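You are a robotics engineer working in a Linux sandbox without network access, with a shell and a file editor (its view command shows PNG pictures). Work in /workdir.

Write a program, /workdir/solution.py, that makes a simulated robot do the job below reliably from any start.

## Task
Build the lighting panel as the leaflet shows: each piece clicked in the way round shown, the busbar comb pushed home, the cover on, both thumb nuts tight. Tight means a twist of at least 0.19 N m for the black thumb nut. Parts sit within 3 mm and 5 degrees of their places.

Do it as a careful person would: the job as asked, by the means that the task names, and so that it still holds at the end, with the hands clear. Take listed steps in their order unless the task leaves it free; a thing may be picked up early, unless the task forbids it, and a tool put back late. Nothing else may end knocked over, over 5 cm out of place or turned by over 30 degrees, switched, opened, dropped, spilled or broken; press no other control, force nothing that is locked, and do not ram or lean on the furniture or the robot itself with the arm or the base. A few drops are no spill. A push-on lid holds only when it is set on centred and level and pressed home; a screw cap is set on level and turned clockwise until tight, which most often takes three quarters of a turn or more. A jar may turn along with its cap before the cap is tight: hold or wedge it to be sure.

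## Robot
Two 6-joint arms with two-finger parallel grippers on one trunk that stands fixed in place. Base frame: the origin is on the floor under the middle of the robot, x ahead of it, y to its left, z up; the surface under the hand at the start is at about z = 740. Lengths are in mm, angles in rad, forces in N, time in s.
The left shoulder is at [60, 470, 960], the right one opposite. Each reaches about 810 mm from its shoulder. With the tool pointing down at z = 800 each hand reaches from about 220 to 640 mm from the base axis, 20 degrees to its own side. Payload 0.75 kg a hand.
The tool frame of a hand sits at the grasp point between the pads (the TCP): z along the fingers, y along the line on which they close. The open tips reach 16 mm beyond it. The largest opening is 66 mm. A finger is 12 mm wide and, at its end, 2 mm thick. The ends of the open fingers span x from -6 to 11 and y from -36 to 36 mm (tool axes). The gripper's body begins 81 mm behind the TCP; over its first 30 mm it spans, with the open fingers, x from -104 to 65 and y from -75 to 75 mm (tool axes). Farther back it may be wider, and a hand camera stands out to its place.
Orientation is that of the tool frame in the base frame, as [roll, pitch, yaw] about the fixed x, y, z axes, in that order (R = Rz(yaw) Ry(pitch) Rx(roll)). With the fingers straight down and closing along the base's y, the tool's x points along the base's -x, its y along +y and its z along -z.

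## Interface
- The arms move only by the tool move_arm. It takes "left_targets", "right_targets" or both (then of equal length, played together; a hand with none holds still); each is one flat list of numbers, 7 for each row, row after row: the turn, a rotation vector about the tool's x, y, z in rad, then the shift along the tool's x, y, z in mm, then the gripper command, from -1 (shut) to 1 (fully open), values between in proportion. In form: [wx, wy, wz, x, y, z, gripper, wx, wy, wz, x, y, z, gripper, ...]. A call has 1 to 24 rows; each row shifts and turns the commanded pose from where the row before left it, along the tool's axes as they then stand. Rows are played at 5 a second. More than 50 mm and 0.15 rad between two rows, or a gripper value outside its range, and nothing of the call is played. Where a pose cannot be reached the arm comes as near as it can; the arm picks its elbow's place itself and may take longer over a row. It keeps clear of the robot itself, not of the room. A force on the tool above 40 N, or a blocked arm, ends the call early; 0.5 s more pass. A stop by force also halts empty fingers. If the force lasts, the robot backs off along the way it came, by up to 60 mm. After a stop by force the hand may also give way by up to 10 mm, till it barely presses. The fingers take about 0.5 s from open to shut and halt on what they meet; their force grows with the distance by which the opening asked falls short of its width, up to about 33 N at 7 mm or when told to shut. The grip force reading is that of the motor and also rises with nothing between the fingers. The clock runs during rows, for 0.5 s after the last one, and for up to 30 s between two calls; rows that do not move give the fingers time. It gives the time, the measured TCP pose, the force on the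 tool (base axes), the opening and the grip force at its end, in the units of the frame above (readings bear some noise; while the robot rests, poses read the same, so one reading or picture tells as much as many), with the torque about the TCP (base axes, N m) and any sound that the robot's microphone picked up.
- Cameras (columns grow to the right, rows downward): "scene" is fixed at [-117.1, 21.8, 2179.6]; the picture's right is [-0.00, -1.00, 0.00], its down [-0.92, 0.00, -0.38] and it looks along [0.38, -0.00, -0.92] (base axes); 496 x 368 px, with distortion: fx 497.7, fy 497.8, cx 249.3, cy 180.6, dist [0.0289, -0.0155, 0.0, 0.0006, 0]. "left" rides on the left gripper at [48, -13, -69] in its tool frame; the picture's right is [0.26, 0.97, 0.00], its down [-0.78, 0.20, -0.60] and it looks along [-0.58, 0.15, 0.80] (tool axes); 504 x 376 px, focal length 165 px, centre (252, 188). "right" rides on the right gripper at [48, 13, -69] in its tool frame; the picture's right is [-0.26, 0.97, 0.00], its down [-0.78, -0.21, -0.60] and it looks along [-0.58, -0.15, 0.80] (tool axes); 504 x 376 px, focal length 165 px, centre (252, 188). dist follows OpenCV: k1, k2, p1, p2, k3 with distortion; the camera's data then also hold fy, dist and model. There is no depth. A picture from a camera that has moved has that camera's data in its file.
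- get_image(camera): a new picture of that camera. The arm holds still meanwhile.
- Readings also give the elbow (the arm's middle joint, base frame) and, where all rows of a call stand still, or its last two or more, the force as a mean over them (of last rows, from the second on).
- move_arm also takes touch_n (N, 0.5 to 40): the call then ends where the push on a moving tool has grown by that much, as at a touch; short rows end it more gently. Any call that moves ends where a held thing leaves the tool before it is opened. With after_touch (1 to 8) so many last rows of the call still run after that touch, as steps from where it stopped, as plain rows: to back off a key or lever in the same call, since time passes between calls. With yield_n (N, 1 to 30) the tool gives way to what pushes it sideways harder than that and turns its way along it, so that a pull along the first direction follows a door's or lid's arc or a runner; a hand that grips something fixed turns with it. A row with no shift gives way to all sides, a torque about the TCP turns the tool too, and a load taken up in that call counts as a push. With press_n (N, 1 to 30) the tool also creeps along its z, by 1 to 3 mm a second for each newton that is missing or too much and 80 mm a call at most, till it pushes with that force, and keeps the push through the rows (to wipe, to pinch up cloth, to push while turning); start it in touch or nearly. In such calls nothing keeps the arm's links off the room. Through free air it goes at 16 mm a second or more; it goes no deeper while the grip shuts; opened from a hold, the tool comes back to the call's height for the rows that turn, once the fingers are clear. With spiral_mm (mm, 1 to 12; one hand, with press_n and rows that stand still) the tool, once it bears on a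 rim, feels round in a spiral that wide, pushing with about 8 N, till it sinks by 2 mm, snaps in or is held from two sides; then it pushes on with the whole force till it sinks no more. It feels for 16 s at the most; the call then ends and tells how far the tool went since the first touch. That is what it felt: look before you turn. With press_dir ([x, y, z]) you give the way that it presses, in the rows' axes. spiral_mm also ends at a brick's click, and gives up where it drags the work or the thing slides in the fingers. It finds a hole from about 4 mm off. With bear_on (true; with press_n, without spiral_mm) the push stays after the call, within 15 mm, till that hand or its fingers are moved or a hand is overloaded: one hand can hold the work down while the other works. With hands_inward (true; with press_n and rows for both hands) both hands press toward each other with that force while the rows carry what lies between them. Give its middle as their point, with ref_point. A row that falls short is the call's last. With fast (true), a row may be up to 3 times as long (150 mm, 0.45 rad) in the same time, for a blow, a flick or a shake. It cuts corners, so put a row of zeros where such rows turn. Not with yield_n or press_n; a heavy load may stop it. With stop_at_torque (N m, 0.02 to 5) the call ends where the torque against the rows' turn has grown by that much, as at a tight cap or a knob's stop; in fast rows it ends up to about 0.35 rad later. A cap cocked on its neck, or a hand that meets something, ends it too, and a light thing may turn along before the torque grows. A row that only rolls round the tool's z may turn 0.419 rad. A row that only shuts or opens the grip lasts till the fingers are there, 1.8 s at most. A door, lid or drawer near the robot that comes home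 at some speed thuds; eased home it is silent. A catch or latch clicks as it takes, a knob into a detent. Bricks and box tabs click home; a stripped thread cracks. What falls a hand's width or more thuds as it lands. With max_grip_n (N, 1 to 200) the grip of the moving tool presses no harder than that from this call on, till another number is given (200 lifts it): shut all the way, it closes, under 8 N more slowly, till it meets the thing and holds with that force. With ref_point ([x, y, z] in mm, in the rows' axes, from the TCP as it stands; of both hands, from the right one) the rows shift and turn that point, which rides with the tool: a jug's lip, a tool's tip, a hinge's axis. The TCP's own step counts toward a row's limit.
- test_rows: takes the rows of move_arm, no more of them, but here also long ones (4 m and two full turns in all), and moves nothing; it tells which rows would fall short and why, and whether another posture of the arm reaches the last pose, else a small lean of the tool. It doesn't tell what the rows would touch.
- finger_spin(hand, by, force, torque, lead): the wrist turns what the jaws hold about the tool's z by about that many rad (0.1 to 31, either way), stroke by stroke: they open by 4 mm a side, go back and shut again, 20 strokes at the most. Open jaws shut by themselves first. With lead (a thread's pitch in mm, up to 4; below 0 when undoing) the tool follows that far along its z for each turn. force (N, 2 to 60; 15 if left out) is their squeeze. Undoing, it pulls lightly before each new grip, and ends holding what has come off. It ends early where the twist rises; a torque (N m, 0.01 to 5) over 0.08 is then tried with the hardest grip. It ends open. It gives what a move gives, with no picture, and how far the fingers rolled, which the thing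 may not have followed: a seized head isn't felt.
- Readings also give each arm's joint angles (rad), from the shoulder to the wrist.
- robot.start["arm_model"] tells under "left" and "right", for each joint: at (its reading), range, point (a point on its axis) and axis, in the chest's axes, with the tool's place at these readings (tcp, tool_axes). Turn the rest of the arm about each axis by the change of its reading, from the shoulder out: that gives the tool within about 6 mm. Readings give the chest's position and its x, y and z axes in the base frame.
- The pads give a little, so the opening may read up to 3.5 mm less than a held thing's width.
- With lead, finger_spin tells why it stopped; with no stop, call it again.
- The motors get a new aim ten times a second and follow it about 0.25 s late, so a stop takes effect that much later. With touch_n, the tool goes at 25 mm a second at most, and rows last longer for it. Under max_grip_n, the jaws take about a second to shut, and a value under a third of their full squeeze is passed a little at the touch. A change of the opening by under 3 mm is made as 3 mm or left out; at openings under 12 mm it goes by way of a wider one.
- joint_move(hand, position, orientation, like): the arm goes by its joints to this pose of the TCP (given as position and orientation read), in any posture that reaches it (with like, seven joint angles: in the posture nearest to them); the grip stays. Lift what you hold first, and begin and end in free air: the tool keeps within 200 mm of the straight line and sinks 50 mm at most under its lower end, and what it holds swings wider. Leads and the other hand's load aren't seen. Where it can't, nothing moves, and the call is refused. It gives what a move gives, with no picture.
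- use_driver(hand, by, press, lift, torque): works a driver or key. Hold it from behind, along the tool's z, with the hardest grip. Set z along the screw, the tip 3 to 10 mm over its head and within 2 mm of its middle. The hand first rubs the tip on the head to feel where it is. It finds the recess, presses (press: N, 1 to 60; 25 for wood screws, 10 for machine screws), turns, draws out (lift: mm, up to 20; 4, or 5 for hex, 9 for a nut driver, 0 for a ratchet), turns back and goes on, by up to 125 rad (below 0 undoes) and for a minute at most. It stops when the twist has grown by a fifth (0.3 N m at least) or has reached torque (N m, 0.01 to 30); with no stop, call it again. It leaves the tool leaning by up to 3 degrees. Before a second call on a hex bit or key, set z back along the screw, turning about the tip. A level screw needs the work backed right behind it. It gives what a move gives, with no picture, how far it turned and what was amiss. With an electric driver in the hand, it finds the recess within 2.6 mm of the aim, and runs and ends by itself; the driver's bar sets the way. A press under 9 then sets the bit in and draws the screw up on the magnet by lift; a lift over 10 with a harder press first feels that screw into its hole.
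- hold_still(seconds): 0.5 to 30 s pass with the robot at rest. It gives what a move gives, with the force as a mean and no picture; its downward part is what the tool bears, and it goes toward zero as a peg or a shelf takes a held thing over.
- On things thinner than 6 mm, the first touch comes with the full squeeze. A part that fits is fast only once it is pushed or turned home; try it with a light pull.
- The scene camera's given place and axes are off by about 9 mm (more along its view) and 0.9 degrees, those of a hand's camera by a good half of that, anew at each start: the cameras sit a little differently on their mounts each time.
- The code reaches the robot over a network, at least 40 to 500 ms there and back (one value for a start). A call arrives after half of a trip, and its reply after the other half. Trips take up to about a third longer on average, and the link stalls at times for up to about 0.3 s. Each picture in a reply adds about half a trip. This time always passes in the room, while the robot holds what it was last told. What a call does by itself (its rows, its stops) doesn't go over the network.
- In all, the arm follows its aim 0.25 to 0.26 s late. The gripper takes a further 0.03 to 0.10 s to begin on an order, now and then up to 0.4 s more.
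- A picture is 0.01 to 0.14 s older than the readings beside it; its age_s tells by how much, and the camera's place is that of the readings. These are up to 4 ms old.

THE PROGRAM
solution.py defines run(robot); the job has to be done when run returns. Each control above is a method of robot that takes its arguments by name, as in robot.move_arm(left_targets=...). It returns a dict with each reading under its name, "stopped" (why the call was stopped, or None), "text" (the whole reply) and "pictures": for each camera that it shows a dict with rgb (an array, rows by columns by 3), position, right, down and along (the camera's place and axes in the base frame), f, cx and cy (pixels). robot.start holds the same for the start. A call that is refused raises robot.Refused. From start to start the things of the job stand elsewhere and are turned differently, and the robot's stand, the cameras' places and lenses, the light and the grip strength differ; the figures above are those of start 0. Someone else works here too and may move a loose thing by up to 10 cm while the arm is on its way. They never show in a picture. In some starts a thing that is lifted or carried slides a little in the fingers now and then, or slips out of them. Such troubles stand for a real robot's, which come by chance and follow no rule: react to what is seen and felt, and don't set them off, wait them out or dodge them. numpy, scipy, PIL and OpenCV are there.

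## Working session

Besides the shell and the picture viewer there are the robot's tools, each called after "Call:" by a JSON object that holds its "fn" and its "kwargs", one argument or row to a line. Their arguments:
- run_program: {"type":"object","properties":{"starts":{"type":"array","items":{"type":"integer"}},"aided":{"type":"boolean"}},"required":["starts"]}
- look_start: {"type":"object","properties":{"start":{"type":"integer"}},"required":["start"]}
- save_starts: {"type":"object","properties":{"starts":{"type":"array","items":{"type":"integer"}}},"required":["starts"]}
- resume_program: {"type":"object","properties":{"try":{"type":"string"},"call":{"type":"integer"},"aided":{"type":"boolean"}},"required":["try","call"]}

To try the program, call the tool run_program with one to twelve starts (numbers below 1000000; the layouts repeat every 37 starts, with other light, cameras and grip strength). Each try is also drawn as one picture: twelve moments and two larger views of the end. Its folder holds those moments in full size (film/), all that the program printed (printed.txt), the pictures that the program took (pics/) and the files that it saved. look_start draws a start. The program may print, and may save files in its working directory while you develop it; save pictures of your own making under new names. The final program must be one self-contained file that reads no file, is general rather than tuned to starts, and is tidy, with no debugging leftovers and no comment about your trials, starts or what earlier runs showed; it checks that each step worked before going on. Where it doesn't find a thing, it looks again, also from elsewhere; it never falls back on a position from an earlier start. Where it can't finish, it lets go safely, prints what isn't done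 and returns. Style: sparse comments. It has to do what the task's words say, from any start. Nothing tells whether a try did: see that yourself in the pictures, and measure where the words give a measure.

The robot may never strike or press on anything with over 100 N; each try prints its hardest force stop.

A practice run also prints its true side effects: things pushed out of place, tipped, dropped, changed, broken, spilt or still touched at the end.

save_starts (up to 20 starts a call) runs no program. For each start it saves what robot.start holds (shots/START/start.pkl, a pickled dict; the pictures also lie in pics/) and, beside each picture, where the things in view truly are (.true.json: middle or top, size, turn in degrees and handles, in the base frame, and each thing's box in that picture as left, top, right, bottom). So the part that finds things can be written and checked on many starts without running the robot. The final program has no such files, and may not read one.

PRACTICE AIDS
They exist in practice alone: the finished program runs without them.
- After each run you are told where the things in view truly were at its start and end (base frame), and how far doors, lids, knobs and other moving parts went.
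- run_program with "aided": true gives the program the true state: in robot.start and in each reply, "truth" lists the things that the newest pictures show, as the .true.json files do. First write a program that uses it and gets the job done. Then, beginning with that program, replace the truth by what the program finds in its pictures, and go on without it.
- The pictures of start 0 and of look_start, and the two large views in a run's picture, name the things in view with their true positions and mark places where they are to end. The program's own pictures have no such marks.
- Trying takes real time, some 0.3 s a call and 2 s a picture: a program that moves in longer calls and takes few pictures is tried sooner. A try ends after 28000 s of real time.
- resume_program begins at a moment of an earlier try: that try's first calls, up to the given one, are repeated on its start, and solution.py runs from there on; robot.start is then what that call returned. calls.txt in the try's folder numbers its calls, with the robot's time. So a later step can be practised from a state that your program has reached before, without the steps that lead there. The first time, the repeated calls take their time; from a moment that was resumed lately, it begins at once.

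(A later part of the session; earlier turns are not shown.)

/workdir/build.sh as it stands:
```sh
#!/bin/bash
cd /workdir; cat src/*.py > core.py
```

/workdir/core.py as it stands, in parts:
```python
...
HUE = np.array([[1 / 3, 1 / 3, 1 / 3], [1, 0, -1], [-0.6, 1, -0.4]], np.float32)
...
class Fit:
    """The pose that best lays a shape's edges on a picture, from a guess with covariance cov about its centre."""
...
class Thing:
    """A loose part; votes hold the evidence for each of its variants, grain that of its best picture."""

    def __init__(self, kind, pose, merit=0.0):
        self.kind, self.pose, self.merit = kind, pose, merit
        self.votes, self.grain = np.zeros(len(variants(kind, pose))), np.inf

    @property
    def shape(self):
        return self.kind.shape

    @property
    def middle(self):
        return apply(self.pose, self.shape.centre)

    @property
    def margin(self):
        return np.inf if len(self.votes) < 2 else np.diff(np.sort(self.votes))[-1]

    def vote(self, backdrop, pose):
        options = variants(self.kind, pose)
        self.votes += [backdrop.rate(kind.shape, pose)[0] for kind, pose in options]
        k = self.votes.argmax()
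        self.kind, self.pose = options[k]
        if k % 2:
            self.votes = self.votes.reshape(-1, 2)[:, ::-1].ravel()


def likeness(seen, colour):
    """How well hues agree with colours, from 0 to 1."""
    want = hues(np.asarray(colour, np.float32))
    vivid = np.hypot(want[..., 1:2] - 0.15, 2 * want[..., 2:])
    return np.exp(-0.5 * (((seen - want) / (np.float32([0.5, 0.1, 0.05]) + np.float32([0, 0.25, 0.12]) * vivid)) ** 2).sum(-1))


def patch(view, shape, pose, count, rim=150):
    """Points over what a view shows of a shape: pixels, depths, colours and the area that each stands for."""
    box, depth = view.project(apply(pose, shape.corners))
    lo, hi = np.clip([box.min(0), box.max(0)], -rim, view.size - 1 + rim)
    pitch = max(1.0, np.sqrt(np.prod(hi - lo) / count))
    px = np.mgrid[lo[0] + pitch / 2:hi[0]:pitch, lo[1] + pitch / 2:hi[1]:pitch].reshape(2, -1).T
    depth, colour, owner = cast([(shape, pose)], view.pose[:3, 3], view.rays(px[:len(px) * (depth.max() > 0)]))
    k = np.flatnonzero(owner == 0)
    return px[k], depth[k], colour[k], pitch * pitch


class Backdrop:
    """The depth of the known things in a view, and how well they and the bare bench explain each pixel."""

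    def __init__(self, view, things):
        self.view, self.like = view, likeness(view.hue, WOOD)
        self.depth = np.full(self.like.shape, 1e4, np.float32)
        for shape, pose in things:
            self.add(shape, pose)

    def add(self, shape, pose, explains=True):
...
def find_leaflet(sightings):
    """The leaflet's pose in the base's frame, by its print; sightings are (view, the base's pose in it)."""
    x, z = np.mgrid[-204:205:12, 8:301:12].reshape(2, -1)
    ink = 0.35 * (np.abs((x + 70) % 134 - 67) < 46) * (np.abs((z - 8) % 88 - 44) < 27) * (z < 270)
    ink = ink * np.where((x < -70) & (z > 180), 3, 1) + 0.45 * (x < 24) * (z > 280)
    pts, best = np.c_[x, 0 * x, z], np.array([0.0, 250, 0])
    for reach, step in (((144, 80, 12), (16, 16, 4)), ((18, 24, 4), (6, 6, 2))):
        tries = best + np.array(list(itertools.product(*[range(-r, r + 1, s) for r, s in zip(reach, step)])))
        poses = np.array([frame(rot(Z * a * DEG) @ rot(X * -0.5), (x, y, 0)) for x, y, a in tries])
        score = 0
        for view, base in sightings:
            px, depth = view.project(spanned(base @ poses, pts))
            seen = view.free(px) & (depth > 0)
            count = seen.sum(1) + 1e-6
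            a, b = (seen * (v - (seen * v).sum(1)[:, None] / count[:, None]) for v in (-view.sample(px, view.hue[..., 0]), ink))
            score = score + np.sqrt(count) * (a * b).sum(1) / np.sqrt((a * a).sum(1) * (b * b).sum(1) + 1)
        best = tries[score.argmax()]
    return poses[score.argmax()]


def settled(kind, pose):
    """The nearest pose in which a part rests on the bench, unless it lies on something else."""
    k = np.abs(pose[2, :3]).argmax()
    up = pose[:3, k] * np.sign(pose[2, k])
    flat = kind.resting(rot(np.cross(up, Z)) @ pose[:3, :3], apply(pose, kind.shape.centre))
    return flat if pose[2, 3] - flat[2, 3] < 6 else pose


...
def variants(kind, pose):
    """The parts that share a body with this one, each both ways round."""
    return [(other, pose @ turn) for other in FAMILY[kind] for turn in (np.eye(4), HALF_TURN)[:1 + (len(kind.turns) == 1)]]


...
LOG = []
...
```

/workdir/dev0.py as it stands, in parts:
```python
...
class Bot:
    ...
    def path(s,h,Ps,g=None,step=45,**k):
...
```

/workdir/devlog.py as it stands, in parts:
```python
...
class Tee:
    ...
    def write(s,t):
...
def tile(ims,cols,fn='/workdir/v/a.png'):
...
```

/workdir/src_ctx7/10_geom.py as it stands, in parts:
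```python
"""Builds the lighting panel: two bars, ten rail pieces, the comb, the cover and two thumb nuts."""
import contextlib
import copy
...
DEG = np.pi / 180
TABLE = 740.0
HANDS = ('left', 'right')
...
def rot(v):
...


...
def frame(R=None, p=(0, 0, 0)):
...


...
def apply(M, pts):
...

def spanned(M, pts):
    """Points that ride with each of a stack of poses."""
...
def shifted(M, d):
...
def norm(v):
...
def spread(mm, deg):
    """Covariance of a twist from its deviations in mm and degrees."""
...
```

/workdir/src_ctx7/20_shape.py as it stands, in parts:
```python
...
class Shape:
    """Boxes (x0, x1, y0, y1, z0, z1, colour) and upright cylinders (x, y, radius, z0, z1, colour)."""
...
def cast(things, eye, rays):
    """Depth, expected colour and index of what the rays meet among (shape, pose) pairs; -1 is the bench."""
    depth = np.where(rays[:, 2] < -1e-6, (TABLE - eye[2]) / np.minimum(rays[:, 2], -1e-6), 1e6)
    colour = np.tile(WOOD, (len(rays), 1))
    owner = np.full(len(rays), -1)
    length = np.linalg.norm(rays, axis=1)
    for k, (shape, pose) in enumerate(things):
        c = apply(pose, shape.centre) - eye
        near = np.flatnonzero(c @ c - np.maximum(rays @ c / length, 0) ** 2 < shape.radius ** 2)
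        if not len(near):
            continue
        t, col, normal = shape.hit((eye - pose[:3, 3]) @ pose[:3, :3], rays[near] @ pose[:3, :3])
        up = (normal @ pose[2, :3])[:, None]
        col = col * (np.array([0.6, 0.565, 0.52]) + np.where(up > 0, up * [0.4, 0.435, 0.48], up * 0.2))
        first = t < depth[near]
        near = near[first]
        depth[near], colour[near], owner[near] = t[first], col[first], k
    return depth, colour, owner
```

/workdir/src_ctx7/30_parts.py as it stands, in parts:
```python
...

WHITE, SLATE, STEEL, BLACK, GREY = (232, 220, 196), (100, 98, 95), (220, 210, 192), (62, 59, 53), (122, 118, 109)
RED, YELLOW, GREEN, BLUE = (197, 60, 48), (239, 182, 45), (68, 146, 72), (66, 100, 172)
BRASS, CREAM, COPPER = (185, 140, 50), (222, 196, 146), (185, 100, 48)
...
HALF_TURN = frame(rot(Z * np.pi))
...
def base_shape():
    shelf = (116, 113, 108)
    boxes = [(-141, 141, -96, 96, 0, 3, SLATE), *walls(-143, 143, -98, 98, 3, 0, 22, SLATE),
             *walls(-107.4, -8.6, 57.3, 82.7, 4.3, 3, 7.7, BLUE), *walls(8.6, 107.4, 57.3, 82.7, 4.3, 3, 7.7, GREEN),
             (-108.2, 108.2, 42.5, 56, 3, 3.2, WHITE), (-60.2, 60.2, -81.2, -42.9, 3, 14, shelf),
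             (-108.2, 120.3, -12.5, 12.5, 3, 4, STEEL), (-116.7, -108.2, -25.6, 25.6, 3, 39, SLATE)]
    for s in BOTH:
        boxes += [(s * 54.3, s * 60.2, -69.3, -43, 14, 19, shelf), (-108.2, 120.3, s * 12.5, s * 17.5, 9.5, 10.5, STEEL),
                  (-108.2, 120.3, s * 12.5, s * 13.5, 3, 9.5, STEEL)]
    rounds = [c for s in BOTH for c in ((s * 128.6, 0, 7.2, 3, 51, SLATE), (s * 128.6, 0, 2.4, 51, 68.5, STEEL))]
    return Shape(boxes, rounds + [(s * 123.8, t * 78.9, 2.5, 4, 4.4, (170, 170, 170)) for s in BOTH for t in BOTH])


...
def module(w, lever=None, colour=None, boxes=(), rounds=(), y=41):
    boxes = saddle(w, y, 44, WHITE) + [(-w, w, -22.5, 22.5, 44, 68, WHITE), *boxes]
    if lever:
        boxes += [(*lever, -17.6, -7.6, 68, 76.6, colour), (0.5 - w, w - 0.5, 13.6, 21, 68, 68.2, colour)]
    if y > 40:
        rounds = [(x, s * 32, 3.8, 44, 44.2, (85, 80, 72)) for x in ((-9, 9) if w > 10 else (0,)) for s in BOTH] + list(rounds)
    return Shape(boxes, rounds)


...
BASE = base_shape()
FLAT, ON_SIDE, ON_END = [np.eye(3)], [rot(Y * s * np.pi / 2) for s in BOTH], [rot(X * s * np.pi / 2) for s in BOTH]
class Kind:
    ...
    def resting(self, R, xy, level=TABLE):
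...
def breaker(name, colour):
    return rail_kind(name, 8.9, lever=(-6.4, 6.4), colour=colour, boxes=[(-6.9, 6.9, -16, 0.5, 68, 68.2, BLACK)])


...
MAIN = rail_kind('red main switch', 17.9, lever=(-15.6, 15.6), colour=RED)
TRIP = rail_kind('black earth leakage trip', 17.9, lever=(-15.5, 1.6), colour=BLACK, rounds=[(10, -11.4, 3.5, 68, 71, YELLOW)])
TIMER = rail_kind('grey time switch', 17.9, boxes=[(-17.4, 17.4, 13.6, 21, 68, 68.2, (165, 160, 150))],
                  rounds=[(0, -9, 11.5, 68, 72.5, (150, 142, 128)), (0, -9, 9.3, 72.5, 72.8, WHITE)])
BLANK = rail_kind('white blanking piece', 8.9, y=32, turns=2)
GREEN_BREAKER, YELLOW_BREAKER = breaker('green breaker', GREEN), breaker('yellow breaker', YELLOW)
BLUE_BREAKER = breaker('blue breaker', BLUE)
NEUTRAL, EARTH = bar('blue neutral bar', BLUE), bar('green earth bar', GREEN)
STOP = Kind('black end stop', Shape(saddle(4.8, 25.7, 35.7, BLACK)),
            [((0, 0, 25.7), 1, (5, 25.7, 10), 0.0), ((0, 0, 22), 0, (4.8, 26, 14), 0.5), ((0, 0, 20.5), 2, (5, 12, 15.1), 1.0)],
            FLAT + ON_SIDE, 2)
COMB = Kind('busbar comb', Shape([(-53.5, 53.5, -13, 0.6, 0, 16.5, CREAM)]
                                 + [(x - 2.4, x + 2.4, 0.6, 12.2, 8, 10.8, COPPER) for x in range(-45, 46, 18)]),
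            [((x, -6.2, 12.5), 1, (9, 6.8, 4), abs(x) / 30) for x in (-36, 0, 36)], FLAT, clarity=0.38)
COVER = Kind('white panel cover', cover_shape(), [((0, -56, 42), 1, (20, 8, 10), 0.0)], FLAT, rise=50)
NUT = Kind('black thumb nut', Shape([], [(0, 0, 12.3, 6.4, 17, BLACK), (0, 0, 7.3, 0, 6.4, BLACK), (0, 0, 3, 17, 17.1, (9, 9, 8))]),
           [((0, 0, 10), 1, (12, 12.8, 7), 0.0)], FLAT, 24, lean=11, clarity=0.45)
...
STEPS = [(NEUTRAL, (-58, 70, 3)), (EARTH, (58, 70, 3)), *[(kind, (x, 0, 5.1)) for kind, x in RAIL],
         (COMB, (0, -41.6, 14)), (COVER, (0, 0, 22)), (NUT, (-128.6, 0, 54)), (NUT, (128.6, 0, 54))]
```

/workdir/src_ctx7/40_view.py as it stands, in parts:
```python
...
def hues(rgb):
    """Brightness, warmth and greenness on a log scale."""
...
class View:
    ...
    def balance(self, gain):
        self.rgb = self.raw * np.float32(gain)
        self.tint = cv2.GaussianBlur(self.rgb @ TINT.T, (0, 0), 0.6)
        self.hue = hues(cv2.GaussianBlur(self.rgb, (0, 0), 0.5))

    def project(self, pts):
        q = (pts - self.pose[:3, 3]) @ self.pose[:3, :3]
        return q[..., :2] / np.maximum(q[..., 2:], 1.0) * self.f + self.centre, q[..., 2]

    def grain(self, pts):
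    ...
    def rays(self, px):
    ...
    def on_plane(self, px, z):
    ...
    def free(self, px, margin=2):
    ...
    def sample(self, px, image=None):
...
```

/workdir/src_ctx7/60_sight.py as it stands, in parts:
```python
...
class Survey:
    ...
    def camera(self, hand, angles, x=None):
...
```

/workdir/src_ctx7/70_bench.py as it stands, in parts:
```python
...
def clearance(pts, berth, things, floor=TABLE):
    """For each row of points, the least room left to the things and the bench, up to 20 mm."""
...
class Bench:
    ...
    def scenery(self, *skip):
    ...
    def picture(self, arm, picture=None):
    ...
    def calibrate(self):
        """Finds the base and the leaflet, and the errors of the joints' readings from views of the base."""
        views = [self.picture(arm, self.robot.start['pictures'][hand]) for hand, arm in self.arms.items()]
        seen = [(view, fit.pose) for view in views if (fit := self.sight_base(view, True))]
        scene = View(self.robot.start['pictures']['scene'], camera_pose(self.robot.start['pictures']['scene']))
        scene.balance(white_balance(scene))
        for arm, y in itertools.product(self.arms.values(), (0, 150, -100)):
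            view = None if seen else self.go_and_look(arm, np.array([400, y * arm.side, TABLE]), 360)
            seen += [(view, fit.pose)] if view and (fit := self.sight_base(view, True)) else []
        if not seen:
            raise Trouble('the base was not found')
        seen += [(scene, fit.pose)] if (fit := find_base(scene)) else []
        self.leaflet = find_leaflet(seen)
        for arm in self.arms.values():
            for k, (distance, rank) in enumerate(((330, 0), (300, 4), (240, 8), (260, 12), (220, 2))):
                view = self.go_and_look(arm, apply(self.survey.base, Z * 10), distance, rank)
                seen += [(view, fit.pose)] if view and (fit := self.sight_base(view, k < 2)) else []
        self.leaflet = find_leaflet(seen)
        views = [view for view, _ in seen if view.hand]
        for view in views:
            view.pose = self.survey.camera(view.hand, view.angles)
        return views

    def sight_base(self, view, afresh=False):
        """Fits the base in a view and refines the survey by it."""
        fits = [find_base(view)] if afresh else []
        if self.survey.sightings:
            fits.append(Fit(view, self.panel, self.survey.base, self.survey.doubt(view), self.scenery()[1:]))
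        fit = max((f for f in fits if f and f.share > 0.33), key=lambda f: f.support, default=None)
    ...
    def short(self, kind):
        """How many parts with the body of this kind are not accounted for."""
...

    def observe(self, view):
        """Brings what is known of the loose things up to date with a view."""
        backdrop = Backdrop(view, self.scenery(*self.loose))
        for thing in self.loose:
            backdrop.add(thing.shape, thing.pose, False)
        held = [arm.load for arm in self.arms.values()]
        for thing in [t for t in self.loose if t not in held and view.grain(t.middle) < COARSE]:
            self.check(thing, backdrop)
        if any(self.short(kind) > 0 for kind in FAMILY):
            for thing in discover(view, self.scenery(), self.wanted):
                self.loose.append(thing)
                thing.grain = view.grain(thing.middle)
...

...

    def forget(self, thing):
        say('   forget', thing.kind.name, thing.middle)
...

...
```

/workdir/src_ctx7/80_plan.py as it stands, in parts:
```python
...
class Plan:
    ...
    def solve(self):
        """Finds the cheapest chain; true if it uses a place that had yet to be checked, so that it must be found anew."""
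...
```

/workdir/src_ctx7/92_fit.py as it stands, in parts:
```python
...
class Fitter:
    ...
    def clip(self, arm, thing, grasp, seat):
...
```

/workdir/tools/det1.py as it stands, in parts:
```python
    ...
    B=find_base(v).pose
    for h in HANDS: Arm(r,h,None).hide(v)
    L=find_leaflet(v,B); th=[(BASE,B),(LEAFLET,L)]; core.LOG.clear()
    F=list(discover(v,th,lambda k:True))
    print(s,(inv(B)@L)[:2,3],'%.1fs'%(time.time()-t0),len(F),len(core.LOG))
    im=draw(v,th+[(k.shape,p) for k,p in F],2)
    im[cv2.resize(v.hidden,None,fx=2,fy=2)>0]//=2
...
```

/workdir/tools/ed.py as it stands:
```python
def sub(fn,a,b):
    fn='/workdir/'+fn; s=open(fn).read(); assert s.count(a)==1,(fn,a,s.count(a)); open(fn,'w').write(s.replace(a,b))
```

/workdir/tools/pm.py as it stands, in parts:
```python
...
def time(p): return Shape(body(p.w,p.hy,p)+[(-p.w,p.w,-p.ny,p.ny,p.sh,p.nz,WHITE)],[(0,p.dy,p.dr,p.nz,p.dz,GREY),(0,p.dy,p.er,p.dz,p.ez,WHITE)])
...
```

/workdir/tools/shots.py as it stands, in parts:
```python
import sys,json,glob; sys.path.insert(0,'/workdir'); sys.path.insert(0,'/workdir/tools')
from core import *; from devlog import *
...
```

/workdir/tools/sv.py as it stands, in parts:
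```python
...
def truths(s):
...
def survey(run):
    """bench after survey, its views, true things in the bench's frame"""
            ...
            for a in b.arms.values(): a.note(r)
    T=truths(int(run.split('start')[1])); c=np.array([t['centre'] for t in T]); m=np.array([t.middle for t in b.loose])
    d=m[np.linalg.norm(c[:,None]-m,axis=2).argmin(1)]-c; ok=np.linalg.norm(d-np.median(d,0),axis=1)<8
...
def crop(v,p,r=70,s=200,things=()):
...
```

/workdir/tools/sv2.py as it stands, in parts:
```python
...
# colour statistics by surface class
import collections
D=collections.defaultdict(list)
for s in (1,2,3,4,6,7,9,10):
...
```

View /workdir/v/a.png

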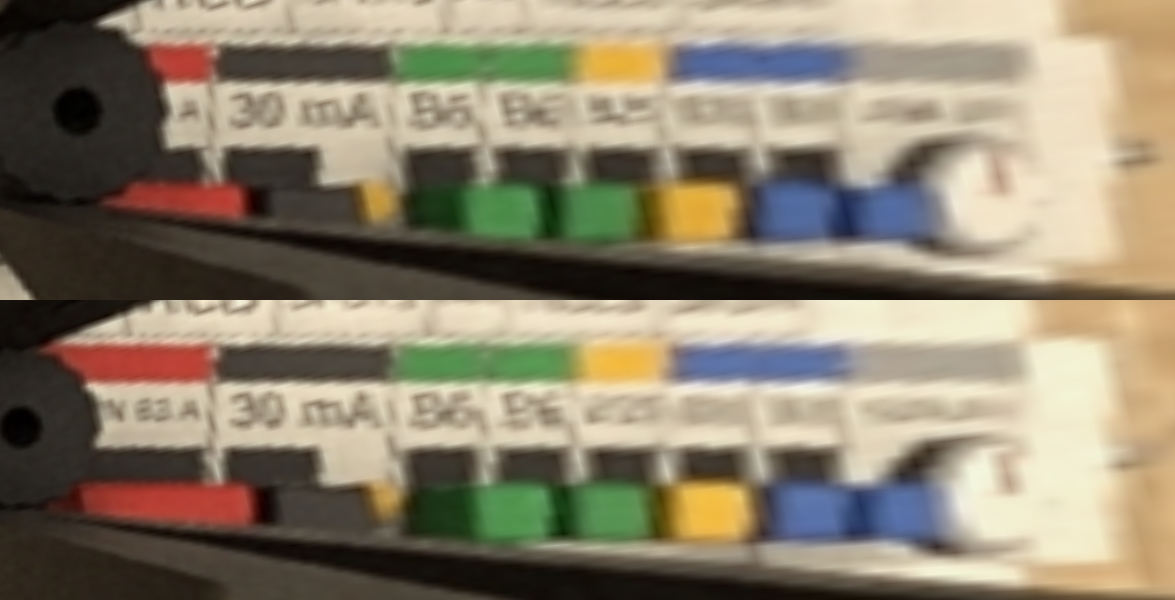

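```bash
cd /workdir && python3 - <<'E'
import sys; sys.path.insert(0,'tools')
from ed import sub
sub('src/30_parts.py',"(232, 220, 196), (100, 98, 95), (220, 210, 192)","(232, 219, 192), (104, 100, 93), (220, 209, 190)")
sub('src/30_parts.py',"shelf = (116, 113, 108)","shelf = (125, 120, 113)")
sub('src/30_parts.py',"""        boxes += [(*lever, -17.6, -7.6, 68, 76.6, colour), (0.5 - w, w - 0.5, 13.6, 21, 68, 68.2, colour)]""",
"""        boxes += [(*lever, -17.6, -7.6, 68, 76.6, colour), (0.5 - w, w - 0.5, 13.6, 21, 68, 68.2, colour),
                  (lever[0] - 0.5, lever[1] + 0.5, -16, 0.5, 68, 68.2, BLACK)]""")
sub('src/30_parts.py',"colour=colour, boxes=[(-6.9, 6.9, -16, 0.5, 68, 68.2, BLACK)])","colour=colour)")
sub('src/20_shape.py',"[0.6, 0.565, 0.52]) + np.where(up > 0, up * [0.4, 0.435, 0.48]","[0.6, 0.568, 0.53]) + np.where(up > 0, up * [0.4, 0.432, 0.47]")
E
cat > src/65_find.py <<'E'
# ---------------------------------------------------------------- finding things

COARSE = 2.6
LEAFLET = Shape([(-222, 222, -8, 6, 0, 316, WHITE)])
FAMILY = {kind: (kind,) for kind, _ in STEPS} | {
    kind: family for family in ((MAIN, TRIP, TIMER), (GREEN_BREAKER, YELLOW_BREAKER, BLUE_BREAKER)) for kind in family}
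CLUES = [(WHITE, 45, 0.3, [COVER]), (BLUE, 6, 0.15, [NEUTRAL, BLUE_BREAKER]), (GREEN, 6, 0.15, [EARTH, GREEN_BREAKER]),
         (YELLOW, 6, 0.15, [YELLOW_BREAKER]), (WHITE, 9, 0.15, [TIMER, YELLOW_BREAKER, BLANK]), (BLACK, 7, 0.3, [STOP, NUT]),
         (COPPER, 9, 0.02, [COMB])]


class Thing:
    """A loose part; votes hold the evidence for each of its variants, grain that of its best picture."""

    def __init__(self, kind, pose):
        self.kind, self.pose = kind, pose
        self.votes, self.grain = np.zeros(len(variants(kind, pose))), np.inf

    @property
    def shape(self):
        return self.kind.shape

    @property
    def middle(self):
        return apply(self.pose, self.shape.centre)

    @property
    def margin(self):
        return np.inf if len(self.votes) < 2 else np.diff(np.sort(self.votes))[-1]

    def vote(self, view, pose, others):
        """Adds a view's evidence and becomes the variant that has the most."""
        options = variants(self.kind, pose)
        self.votes += [weigh([view], kind.shape, pose, others, 5000).gain for kind, pose in options]
        k = self.votes.argmax()
        self.kind, self.pose = options[k]
        if k % 2:
            self.votes = self.votes.reshape(-1, 2)[:, ::-1].ravel()


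def likeness(seen, colour):
    """How well hues agree with colours, from 0 to 1."""
    want = hues(np.asarray(colour, np.float32))
    vivid = np.maximum(np.hypot(want[..., 1] - 0.15, 2 * want[..., 2]) - 0.25, 0)
    bright, warm, green = np.moveaxis(seen - want, -1, 0)
    return np.exp(-0.5 * ((np.minimum(bright, 0) / 0.5) ** 2 + (np.maximum(bright, 0) / 0.3) ** 2 + (green / (0.04 + 0.15 * vivid)) ** 2
                          + (warm / (0.065 + 0.3 * vivid + 0.12 * np.clip(4.8 - want[..., 0], 0, 1))) ** 2))


def explained(seen, colour, owner):
    """How well hues agree with what the rays meet; the bench has planks of several shades."""
    bright, warm, green = np.moveaxis(seen, -1, 0)
    warm = warm - np.clip(warm, 0.28 + 0.3 * np.clip(5.05 - bright, 0, 0.3), 0.55)
    bench = np.exp(-0.5 * ((np.minimum(bright - 4.9, 0) / 0.45) ** 2 + (np.maximum(bright - 5.3, 0) / 0.12) ** 2
                           + (warm / 0.05) ** 2 + ((green - 0.02) / 0.04) ** 2))
    return np.where(owner < 0, 0.85 * bench, likeness(seen, colour))


def patch(view, shape, pose, count):
    """Points over what a view shows of a shape: pixels, depths, colours and the area that each stands for."""
    box, depth = view.project(apply(pose, shape.corners))
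    lo, hi = np.clip([box.min(0), box.max(0)], -150, view.size + 149)
    pitch = max(1.0, np.sqrt(np.prod(hi - lo) / count))
    px = np.mgrid[lo[0] + pitch / 2:hi[0]:pitch, lo[1] + pitch / 2:hi[1]:pitch].reshape(2, -1).T
    depth, colour, owner = cast([(shape, pose)], view.pose[:3, 3], view.rays(px[:len(px) * (depth.max() > 0)]))
    k = np.flatnonzero(owner == 0)
    return px[k], depth[k], colour[k], pitch * pitch


Weight = collections.namedtuple('Weight', 'gain agreement lead shown')


def weigh(views, shape, pose, others, count=800):
    """The pixels that a shape explains better than the other things do. Per pixel in view, how well and how much better
    it explains them. The share of it that is in view."""
    own = rival = seen = whole = 1e-6
    for view in views:
        px, depth, colour, area = patch(view, shape, pose, count)
        behind, *backdrop = cast(others, view.pose[:3, 3], view.rays(px))
        hue, shown = view.sample(px, view.hue), area * (view.free(px, 0) & (behind > depth - 3))
        own, rival = own + likeness(hue, colour) @ shown, rival + explained(hue, *backdrop) @ shown
        seen, whole = seen + shown.sum(), whole + area * len(px) + 1
    return Weight(own - rival, own / seen, (own - rival) / seen, seen / whole)


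class Backdrop:
    """The depth of the known things in a view, and how well they and the bare bench explain each pixel."""

    def __init__(self, view, things):
        grid = np.moveaxis(np.mgrid[0.5:view.size[1]:2, 0.5:view.size[0]:2][::-1], 0, -1)
        depth, colour, owner = (cv2.resize(np.float32(v).reshape(*grid.shape[:2], -1), view.hidden.shape[::-1], interpolation=0)
                                for v in cast(things, view.pose[:3, 3], view.rays(grid.reshape(-1, 2))))
        self.view, self.depth = view, depth
        self.like = np.float32(explained(view.hue, colour, owner))
        self.covered = cv2.dilate(np.uint8(owner >= 0), np.ones((5, 5), np.uint8)) > 0

    def gains(self, px, depth, colour):
        """How much better these colours explain the pixels."""
        seen = self.view.free(px, 0) & (self.view.sample(px, self.depth) > depth - 8)
        return (likeness(self.view.sample(px, self.view.hue), colour) - self.view.sample(px, self.like)) * seen

    def slide(self, shape, pose, shifts):
        """The gains of a shape at a pose after each of these shifts."""
        view = self.view
        px, depth, colour, area = patch(view, shape, pose, 220)
        pts = view.pose[:3, 3] + view.rays(px) * depth[:, None]
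        return self.gains(*view.project(pts + shifts[:, None]), colour).sum(1) * area


def find_leaflet(sightings):
    """The leaflet's pose in the base's frame, by its print; sightings are (view, the base's pose in it)."""
    x, z = np.mgrid[-204:205:12, 8:301:12].reshape(2, -1)
    ink = 0.35 * (np.abs((x + 70) % 134 - 67) < 46) * (np.abs((z - 8) % 88 - 44) < 27) * (z < 270)
    ink = ink * np.where((x < -70) & (z > 180), 3, 1) + 0.45 * (x < 24) * (z > 280)
    pts, best = np.c_[x, 0 * x, z], np.array([0.0, 250, 0])
    for reach, step in (((144, 80, 12), (16, 16, 4)), ((18, 24, 4), (6, 6, 2))):
        tries = best + np.array(list(itertools.product(*[range(-r, r + 1, s) for r, s in zip(reach, step)])))
        poses = np.array([frame(rot(Z * a * DEG) @ rot(X * -0.5), (x, y, 0)) for x, y, a in tries])
        score = 0
        for view, base in sightings:
            px, depth = view.project(spanned(base @ poses, pts))
            seen = view.free(px) & (depth > 0)
            count = seen.sum(1) + 1e-6
            a, b = (seen * (v - (seen * v).sum(1)[:, None] / count[:, None]) for v in (-view.sample(px, view.hue[..., 0]), ink))
            score = score + np.sqrt(count) * (a * b).sum(1) / np.sqrt((a * a).sum(1) * (b * b).sum(1) + 1)
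        best = tries[score.argmax()]
    return poses[score.argmax()]


def colour_cast(views, base):
    """Gains that would give the base its known colours."""
    misses = []
    for view in views:
        px, _, colour, _ = patch(view, BASE, base, 3000)
        misses.append((hues(colour) - view.sample(px, view.hue))[view.free(px) & (colour[:, 0] > 100)])
    return np.exp(1.12 * np.linalg.solve(HUE, np.median(np.vstack([np.zeros(3), *misses]), axis=0)))


def settled(kind, pose):
    """The nearest pose in which a part rests on the bench, unless it lies on something else."""
    k = np.abs(pose[2, :3]).argmax()
    up = pose[:3, k] * np.sign(pose[2, k])
    flat = kind.resting(rot(np.cross(up, Z)) @ pose[:3, :3], apply(pose, kind.shape.centre))
    return flat if pose[2, 3] - flat[2, 3] < 6 else pose


def variants(kind, pose):
    """The parts that share a body with this one, each both ways round."""
    return [(other, pose @ turn) for other in FAMILY[kind] for turn in (np.eye(4), HALF_TURN)[:1 + (len(kind.turns) == 1)]]


def plausible(kind, fit, weight, slack=1.0):
    return fit.share > kind.clarity * slack and weight.agreement > 0.45 * slack and weight.lead > (0.0 if kind is COMB else 0.1 * slack)


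def disc(radius, steps=7):
    grid = np.mgrid[-steps:steps + 1, -steps:steps + 1, 0:1].reshape(3, -1).T * radius / steps
    return grid[np.linalg.norm(grid, axis=1) < 1.05 * radius]


def guesses(backdrop, px, kinds):
    """Kinds and rough poses on the bench that may explain a pixel and what lies round it."""
    found = []
    for kind in kinds:
        shifts = disc(0.7 * kind.shape.radius + 5)
        for R in kind.rests[:2]:
            middle = backdrop.view.on_plane(px, apply(kind.resting(R, X), kind.shape.centre)[2])[0]
            turns = (0,) if kind is NUT else range(0, 180 if R is FLAT[0] and len(kind.turns) > 1 else 360, 15)
            poses = [kind.resting(rot(Z * a * DEG) @ R, middle) for a in turns]
            gains = np.array([backdrop.slide(kind.shape, pose, shifts) for pose in poses])
            found += [(gains[k].max(), kind, shifted(poses[k], shifts[gains[k].argmax()])) for k in np.argsort(-gains.max(1))[:3]]
    most = max(gain for gain, _, _ in found)
    return [(kind, pose) for gain, kind, pose in found if gain > 0.5 * most or kind is COMB]


def clash(kind, pose, things):
    return clearance(apply(pose, kind.skin)[None], 0.0, things, 0)[0] < -3


E
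python3 - <<'E'
import re
s=open('/workdir/src/70_bench.py').read()
a=s.index("    def observe(self, view):"); b=s.index("    def forget(self, thing):")
s=s[:a]+'''    def observe(self, view, earlier=()):
        """Brings what is known of the loose things up to date with a view."""
        held = [arm.load for arm in self.arms.values()]
        for thing in [t for t in self.loose if t not in held and view.grain(t.middle) < COARSE]:
            self.check(thing, view)
        if any(self.short(kind) > 0 for kind in FAMILY):
            self.discover(view, earlier)

    def check(self, thing, view):
        others, grain = self.scenery(thing), view.grain(thing.middle)
        if weigh([view], thing.shape, thing.pose, others).shown > (0.3 if thing.kind is COVER else 0.6):
            fit = Fit(view, thing.shape, thing.pose, spread((3.5, 3.5, 1.2), (0.4, 0.4, 3)), others)
            if not plausible(thing.kind, fit, weigh([view], thing.shape, fit.pose, others), 0.7):
                self.forget(thing)
            elif grain < 1.3 * thing.grain:
                thing.vote(view, settled(thing.kind, fit.pose), others)
                thing.grain = min(grain, thing.grain)
            else:
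                thing.vote(view, thing.pose, others)

    def discover(self, view, earlier):
        """Examines the patches of a view that have the colour of a missing part."""
        backdrop = Backdrop(view, self.scenery())
        places = np.moveaxis(np.mgrid[190:830:3.0, -740:740:3.0, TABLE + 15:TABLE + 16], 0, -1)[:, :, 0]
        px = view.project(places)[0]
        usable = view.free(px) & (view.grain(places) < COARSE)
        for colour, blur, least, kinds in CLUES:
            like, untried, failures = likeness(view.hue, colour), usable.copy(), 0
            while failures < 3 and any(map(self.wanted, kinds)):
                clue = view.sample(px, np.float32(np.maximum(like - backdrop.like, 0) * ~backdrop.covered)) * usable
                clue = cv2.GaussianBlur(clue, (0, 0), blur / 3) * untried
                peak = np.unravel_index(clue.argmax(), clue.shape)
                if clue[peak] < least:
                    break
                found = self.examine(view, earlier, guesses(backdrop, px[peak], kinds))
                untried &= np.linalg.norm(places - places[peak], axis=2) > (1.5 if found else 4) * blur
                failures += not found
                backdrop = Backdrop(view, self.scenery()) if found else backdrop

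    def examine(self, view, earlier, rough):
        """Takes in the guess that explains the views best, if need be in place of things that were misread."""
        best, most = None, 0
        for kind, pose in rough:
            size, others = 0.06 * kind.shape.radius + 2, self.scenery(*self.in_the_way(kind, pose))
            kind, pose = max(variants(kind, pose), key=lambda v: weigh([view], v[0].shape, v[1], others).gain)
            fit = Fit(view, kind.shape, pose, spread((size, size, 1), (0.3, 0.3, 7)), others)
            fits = [fit] + [Fit(view, kind.shape, fit.pose @ frame(p=X * x), spread((2, 2, 1), (0.3, 0.3, 2)), others)
                            for x in (-36, -18, 18, 36) if kind is COMB and fit.share > 0.25]
            for fit in fits:
                pose = settled(kind, fit.pose)
                rivals = self.in_the_way(kind, pose)
                others = self.scenery(*rivals)
                here = weigh([view], kind.shape, fit.pose, others)
                LOG.append((kind, pose, fit.share, here))
                if plausible(kind, fit, here) and here.shown > (0.4 if kind is COVER else 0.65) and not clash(kind, pose, others):
                    views = [view] + [v for v in earlier if v.grain(pose[:3, 3]) < COARSE]
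                    weight = weigh(views, kind.shape, pose, others)
                    gain = weight.gain - 1.1 * sum(weigh(views, t.shape, t.pose, others).gain for t in rivals)
                    if gain > most and plausible(kind, fit, weight, 0.8):
                        best, most = (Thing(kind, pose), rivals, views), gain
        if best:
            thing, rivals, views = best
            self.loose = [t for t in self.loose if t not in rivals] + [thing]
            thing.grain = view.grain(thing.middle)
            for v in views:
                thing.vote(v, thing.pose, self.scenery(thing))
        return bool(best)

    def in_the_way(self, kind, pose):
        held = [arm.load for arm in self.arms.values()]
        return [t for t in self.loose if t not in held and clash(kind, pose, [(t.shape, t.pose)])]

'''+s[b:]
s=s.replace("""        for view in views:
            view.pose = self.survey.camera(view.hand, view.angles)
        return views
""","""        for view in views:
            view.pose = self.survey.camera(view.hand, view.angles)
        for hand in HANDS:
            own = [view for view in views if view.hand == hand]
            self.gains[hand] = self.gains[hand] * colour_cast(own, self.survey.base)
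            for view in own:
                view.balance(self.gains[hand])
        return views
""")
open('/workdir/src/70_bench.py','w').write(s)
s=open('/workdir/src/10_geom.py').read().replace("import contextlib","import collections\nimport contextlib")
open('/workdir/src/10_geom.py','w').write(s)
E
echo 'LOG = []

' >> src/65_find.py; ./build.sh
python3 - <<'E'
import sys; sys.path.insert(0,'/workdir/tools')
from ed import sub
sub('tools/sv.py',"    T=truths(int(","""    for h in HANDS:
        own=[v for v in V if v.hand==h]; b.gains[h]=b.gains[h]*colour_cast(own[:6],b.survey.base)
        for v in own: v.balance(b.gains[h])
    b.panel=BASE
    T=truths(int(""")
E
cat > tools/sv4.py <<'E'
from sv import *
from multiprocessing import Pool
def job(s):
    b,V,T=survey(f'042_start{s}'); rng=np.random.default_rng(s); out=[]
    for th in T:
        others=b.scenery(*b.loose)+[(t.shape,t.pose) for t in T if t is not th]
        for j,v in enumerate(V[:30]):
            g=v.grain(th.middle)
            if g>COARSE: continue
            for true in (1,0):
                kind,pose=max(variants(th.kind,th.pose),key=lambda x:(x[0] is th.kind,weigh([v],x[0].shape,x[1],others,300).gain))
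                if not true:
                    a=rng.uniform(0,7); pose=shifted(pose,rng.uniform(15,90)*np.array([np.cos(a),np.sin(a),0]))
                    if clash(kind,pose,others): continue
                if weigh([v],kind.shape,pose,others).shown<(.3 if kind is COVER else .6): break
                fit=Fit(v,kind.shape,pose,spread((3.5,3.5,1.2),(.4,.4,3)),others); w=weigh([v],kind.shape,fit.pose,others)
                if not true and norm(fit.pose[:3,3]-th.pose[:3,3])<5: continue
                fam=FAMILY[kind][0].name+('' if abs(pose[2,2])>.5 else ' lying')
                out.append((fam,true,g,fit.share,w.agreement,w.lead))
    return out
if __name__=='__main__':
    with Pool(2) as p: R=sum(p.map(job,(1,2,3,4,6,7,9,10),1),[])
    pickle.dump(R,open('../sv4.pkl','wb'))
    for fam in sorted({r[0] for r in R}):
        A=np.array([r[1:] for r in R if r[0]==fam]); t,f=A[A[:,0]==1],A[A[:,0]==0]
        print('%-28s'%fam,len(t),*[np.percentile(t[:,k],[0,5,50]) for k in (2,3,4)],'| F',*[np.percentile(f[:,k],[50,90,100]) for k in (2,3,4)])
E
cd tools; time python3 sv4.py
```

```text
black end stop lying         32 [0.64 0.67 0.77] [0.43 0.51 0.65] [0.33 0.38 0.56] | F [0.08 0.2  0.32] [0.04 0.24 0.47] [-0.66 -0.28 -0.16]
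black thumb nut              61 [0.62 0.67 0.75] [0.16 0.39 0.56] [-0.09  0.27  0.48] | F [0.05 0.13 0.2 ] [0.   0.1  0.21] [-0.83 -0.35 -0.01]
blue neutral bar lying       24 [0.44 0.48 0.6 ] [0.47 0.51 0.62] [0.41 0.47 0.6 ] | F [0.04 0.36 0.43] [0.01 0.44 0.52] [-0.78  0.21  0.39]
busbar comb                  41 [0.38 0.42 0.56] [0.55 0.61 0.79] [0.06 0.09 0.16] | F [0.09 0.52 0.63] [0.25 0.61 0.86] [-0.49  0.02  0.18]
green breaker                154 [0.31 0.45 0.58] [0.1  0.52 0.69] [-0.14  0.08  0.35] | F [0.1  0.17 0.6 ] [0.13 0.45 0.72] [-0.48 -0.09  0.44]
green earth bar lying        21 [0.43 0.49 0.58] [0.41 0.49 0.64] [0.35 0.45 0.61] | F [0.05 0.12 0.52] [0.01 0.04 0.63] [-0.74 -0.43  0.56]
red main switch              7 [0.54 0.55 0.59] [0.6  0.62 0.76] [0.36 0.36 0.43] | F [0.17 0.23 0.23] [0.27 0.37 0.43] [-0.08  0.05  0.13]
red main switch lying        79 [0.52 0.58 0.68] [0.36 0.42 0.78] [0.06 0.15 0.62] | F [0.1  0.17 0.24] [0.24 0.52 0.78] [-0.32  0.18  0.6 ]
white blanking piece lying   25 [0.66 0.69 0.75] [0.25 0.3  0.8 ] [0.04 0.15 0.6 ] | F [0.07 0.12 0.15] [0.12 0.45 0.5 ] [-0.52 -0.03  0.05]
white panel cover            39 [0.58 0.68 0.78] [0.52 0.66 0.88] [0.47 0.59 0.78] | F [0.23 0.46 0.58] [0.45 0.71 0.78] [0.1  0.51 0.64]
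real	0m27.350s
user	0m53.030s
sys	0m1.059s
```

```bash
cd /workdir/tools && cat > sv5.py <<'E'
from sv import *
R=[]
for s in (1,2,3,4,6,7,9,10):
    b,V,T=survey(f'042_start{s}')
    for th in T:
        others=b.scenery(*b.loose)+[(t.shape,t.pose) for t in T if t is not th]
        for j,v in enumerate(V[:30]):
            if v.grain(th.middle)>COARSE: continue
            kind,pose=max(variants(th.kind,th.pose),key=lambda x:(x[0] is th.kind,weigh([v],x[0].shape,x[1],others,300).gain))
            w=weigh([v],kind.shape,pose,others)
            if w.shown>.6 and (w.agreement<.5 or w.lead<.1 and kind is not COMB):
                fit=Fit(v,kind.shape,pose,spread((3.5,3.5,1.2),(.4,.4,3)),others); w=weigh([v],kind.shape,fit.pose,others)
                px,d,c,a=patch(v,kind.shape,fit.pose,500); e=np.median(v.sample(px,v.hue)-hues(c),0)
                if w.agreement<.46 or w.lead<.08: R.append((min(w.agreement,w.lead+.38),s,j,kind.name[-8:],w.agreement,w.lead,e,crop(v,th.middle,r=th.shape.radius*1.4,s=150)))
R.sort(key=lambda r:r[0]); print(len(R))
for r in R[:16]: print(*r[1:4],'%.2f %.2f'%r[4:6],r[6])
tile([r[-1] for r in R[:16]],8)
E
python3 sv5.py
```

```text
31
3 4  breaker 0.10 -0.06 [0.67 0.02 0.  ]
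3 4 humb nut 0.16 -0.09 [ 0.5   0.15 -0.01]
3 4  breaker 0.23 -0.14 [ 0.48  0.03 -0.  ]
2 13 ng piece 0.25 0.13 [ 0.06 -0.12  0.01]
3 4  breaker 0.25 -0.04 [ 0.46 -0.03  0.  ]
2 28 ng piece 0.29 0.04 [ 0.06 -0.11  0.01]
3 4  breaker 0.38 -0.07 [ 0.41 -0.01 -0.  ]
10 1 ng piece 0.32 0.23 [-0.01 -0.11 -0.01]
3 4  breaker 0.32 0.03 [ 0.43 -0.04  0.  ]
3 2 humb nut 0.35 0.19 [ 0.15  0.22 -0.01]
10 15 ng piece 0.35 0.32 [-0.01 -0.1  -0.01]
10 21 age trip 0.36 0.20 [-0.01 -0.09 -0.01]
2 27  breaker 0.49 -0.01 [-0.02  0.05 -0.  ]
2 3 humb nut 0.38 0.33 [-0.01  0.13 -0.02]
2 28 n switch 0.39 0.15 [ 0.03 -0.06  0.01]
2 13 humb nut 0.39 0.24 [ 0.07  0.22 -0.01]
```

View /workdir/v/a.png

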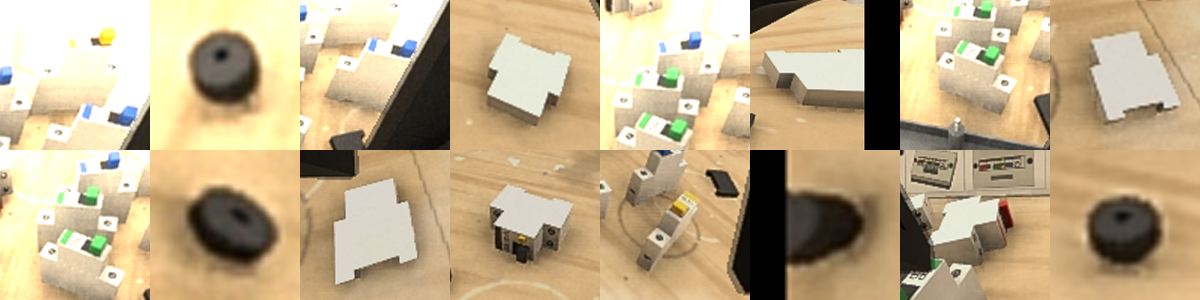

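```bash
cd /workdir && python3 - <<'E'
import sys; sys.path.insert(0,'tools')
from ed import sub
sub('src/40_view.py',"""        self.hue = hues(cv2.GaussianBlur(self.rgb, (0, 0), 0.5))
""","""        self.hue = hues(cv2.GaussianBlur(self.rgb, (0, 0), 0.5))
        bright, warm = self.hue[..., 0] - 5.12, self.hue[..., 1]
        wood = np.float32((warm > 0.3) & (warm < 0.6) & (bright > -0.7))
        light, share = (cv2.blur(cv2.blur(v, (75, 75)), (75, 75)) for v in (bright * wood, wood))
        self.hue[..., 0] -= light / (share + 0.08)
""")
sub('src/65_find.py',"""    return np.exp(-0.5 * ((np.minimum(bright, 0) / 0.5) ** 2 + (np.maximum(bright, 0) / 0.3) ** 2 + (green / (0.04 + 0.15 * vivid)) ** 2
                          + (warm / (0.065 + 0.3 * vivid + 0.12 * np.clip(4.8 - want[..., 0], 0, 1))) ** 2))
""","""    warm = warm / (np.where(warm < 0, 0.11, 0.065) + 0.3 * vivid + 0.18 * np.clip(4.8 - want[..., 0], 0, 1))
    return np.exp(-0.5 * ((bright / np.where(bright < 0, 0.5, 0.35)) ** 2 + warm ** 2 + (green / (0.04 + 0.15 * vivid)) ** 2))
""")
sub('src/65_find.py',"weight.agreement > 0.45 * slack and weight.lead > (0.0 if kind is COMB else 0.1 * slack)","weight.agreement > 0.4 * slack and weight.lead > 0.2 * (slack - 0.9)")
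E
./build.sh; cd tools; python3 sv4.py; cat > sv6.py <<'E'
from sv import *
from multiprocessing import Pool
import core
def status(b,T):
    ok=0; bad=[]
    for t in b.loose:
        o=min(T,key=lambda x:norm(x.middle-t.middle)); d=norm(o.middle-t.middle)
        if d<7 and o.kind in FAMILY[t.kind] and abs(abs(o.pose[2,2])-abs(t.pose[2,2]))<.3:
            ok+=1
            if o.kind is not t.kind: bad.append('%s?%s:%.0f'%(t.kind.name[-6:],o.kind.name[-6:],t.margin))
        else: bad.append('%s@%s(%s %.0f)'%(t.kind.name[-8:],t.middle[:2].round(),o.kind.name[-8:],d))
    return ok,bad
def job(run):
    b,V,T=survey(run); b.loose=[]; t0=time.process_time(); out=[]; last=None; core.say=lambda *w: out.append('[-%s]'%w[1][-8:])
    for j,v in enumerate(V):
        b.observe(v,V[:j]); ok,bad=status(b,T); bad2=[x for x in bad if '@' in x]
        if bad2!=last and bad2: out.append('%d:%s'%(j,bad2))
        last=bad2
        if len(b.loose)>=16 and j>=11: break
    print(run,'views',j+1,'/',len(V),'ok',ok,bad,'missing',[t.kind.name for t in T if min(norm(t.middle-x.middle) for x in b.loose)>7],'cpu %.0f'%(time.process_time()-t0),*out,'margins',sorted(round(t.margin) for t in b.loose if t.margin<300),flush=True)
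if __name__=='__main__':
    with Pool(2) as p: p.map(job,sys.argv[1:] or ['042_start%d'%s for s in (1,2,3,4,6,7,9,10)],1)
E
time python3 sv6.py
```

```text
black end stop lying         32 [0.63 0.65 0.76] [0.56 0.59 0.7 ] [0.45 0.46 0.61] | F [0.08 0.19 0.31] [0.05 0.29 0.41] [-0.66 -0.41 -0.18]
black thumb nut              61 [0.61 0.67 0.74] [0.45 0.48 0.63] [0.3  0.31 0.54] | F [0.05 0.12 0.2 ] [0.   0.13 0.25] [-0.83 -0.41 -0.23]
blue neutral bar lying       24 [0.44 0.48 0.58] [0.48 0.51 0.64] [0.41 0.47 0.61] | F [0.04 0.36 0.41] [0.01 0.44 0.55] [-0.78  0.2   0.41]
busbar comb                  41 [0.37 0.4  0.55] [0.61 0.64 0.83] [0.09 0.11 0.19] | F [0.08 0.51 0.62] [0.4  0.65 0.88] [-0.36  0.1   0.21]
green breaker                154 [0.4  0.44 0.57] [0.51 0.59 0.72] [-0.1   0.07  0.29] | F [0.09 0.17 0.59] [0.16 0.45 0.77] [-0.47 -0.12  0.36]
green earth bar lying        21 [0.42 0.48 0.58] [0.5  0.52 0.64] [0.46 0.47 0.6 ] | F [0.04 0.11 0.52] [0.01 0.05 0.62] [-0.78 -0.43  0.55]
red main switch              7 [0.53 0.54 0.57] [0.66 0.68 0.78] [0.29 0.3  0.4 ] | F [0.17 0.22 0.22] [0.33 0.45 0.53] [-0.06  0.16  0.29]
red main switch lying        79 [0.52 0.57 0.67] [0.53 0.59 0.81] [0.05 0.27 0.61] | F [0.1  0.16 0.24] [0.29 0.53 0.8 ] [-0.23  0.21  0.62]
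white blanking piece lying   25 [0.65 0.68 0.75] [0.5  0.53 0.81] [0.25 0.42 0.63] | F [0.06 0.12 0.14] [0.15 0.46 0.51] [-0.53 -0.01  0.06]
white panel cover            39 [0.58 0.68 0.77] [0.62 0.71 0.85] [0.51 0.59 0.77] | F [0.23 0.45 0.57] [0.45 0.67 0.74] [0.09 0.48 0.61]
042_start1 views 17 / 25 ok 16 ['switch?switch:3'] missing [] cpu 64 2:[' breaker@[ 562. -173.](n switch 20)'] 3:[' breaker@[ 563. -174.](n switch 21)'] 4:[' breaker@[ 565. -181.](n switch 28)'] [- breaker] margins [3, 20, 25, 135, 217, 230]
042_start2 views 24 / 43 ok 16 [] missing [] cpu 101 margins [141, 142, 246, 269, 279]
042_start3 views 14 / 14 ok 15 ['e trip?switch:19'] missing ['yellow breaker'] cpu 55 [- breaker] margins [19, 50, 137, 208, 243]
042_start4 views 29 / 42 ok 16 [] missing [] cpu 129 margins [46, 62, 161, 248, 290]
042_start6 views 29 / 44 ok 15 [' breaker@[ 473. -260.](n switch 8)', 'switch?e trip:31'] missing ['red main switch'] cpu 131 0:[' breaker@[ 472. -260.](n switch 9)'] 2:[' breaker@[ 472. -260.](n switch 9)', 'bar comb@[584.  64.](bar comb 17)'] 3:[' breaker@[ 472. -260.](n switch 9)'] 22:[' breaker@[ 473. -261.](n switch 7)'] 28:[' breaker@[ 473. -260.](n switch 8)'] margins [1, 21, 31]
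042_start7 views 14 / 20 ok 15 [' breaker@[ 710. -473.](n switch 18)'] missing ['red main switch'] cpu 46 13:[' breaker@[ 710. -473.](n switch 18)'] margins [0, 14, 26, 72, 106, 118, 170, 225]
042_start9 views 17 / 43 ok 16 [] missing [] cpu 62 margins [38, 57, 78, 141, 194]
042_start10 views 16 / 44 ok 15 [' breaker@[ 497. -176.](n switch 22)', 'e trip?switch:2'] missing ['red main switch'] cpu 76 2:[' breaker@[ 497. -173.](n switch 20)'] 7:[' breaker@[ 497. -173.](n switch 20)', ' breaker@[ 686. -136.](e switch 27)'] 8:[' breaker@[ 497. -173.](n switch 20)', ' breaker@[ 682. -129.](e switch 22)'] [- breaker] 9:[' breaker@[ 497. -173.](n switch 20)'] 10:[' breaker@[ 492. -172.](n switch 18)'] 11:[' breaker@[ 497. -176.](n switch 22)'] margins [1, 2, 81, 267, 296]
real	5m39.691s
user	11m6.330s
sys	0m2.445s
```

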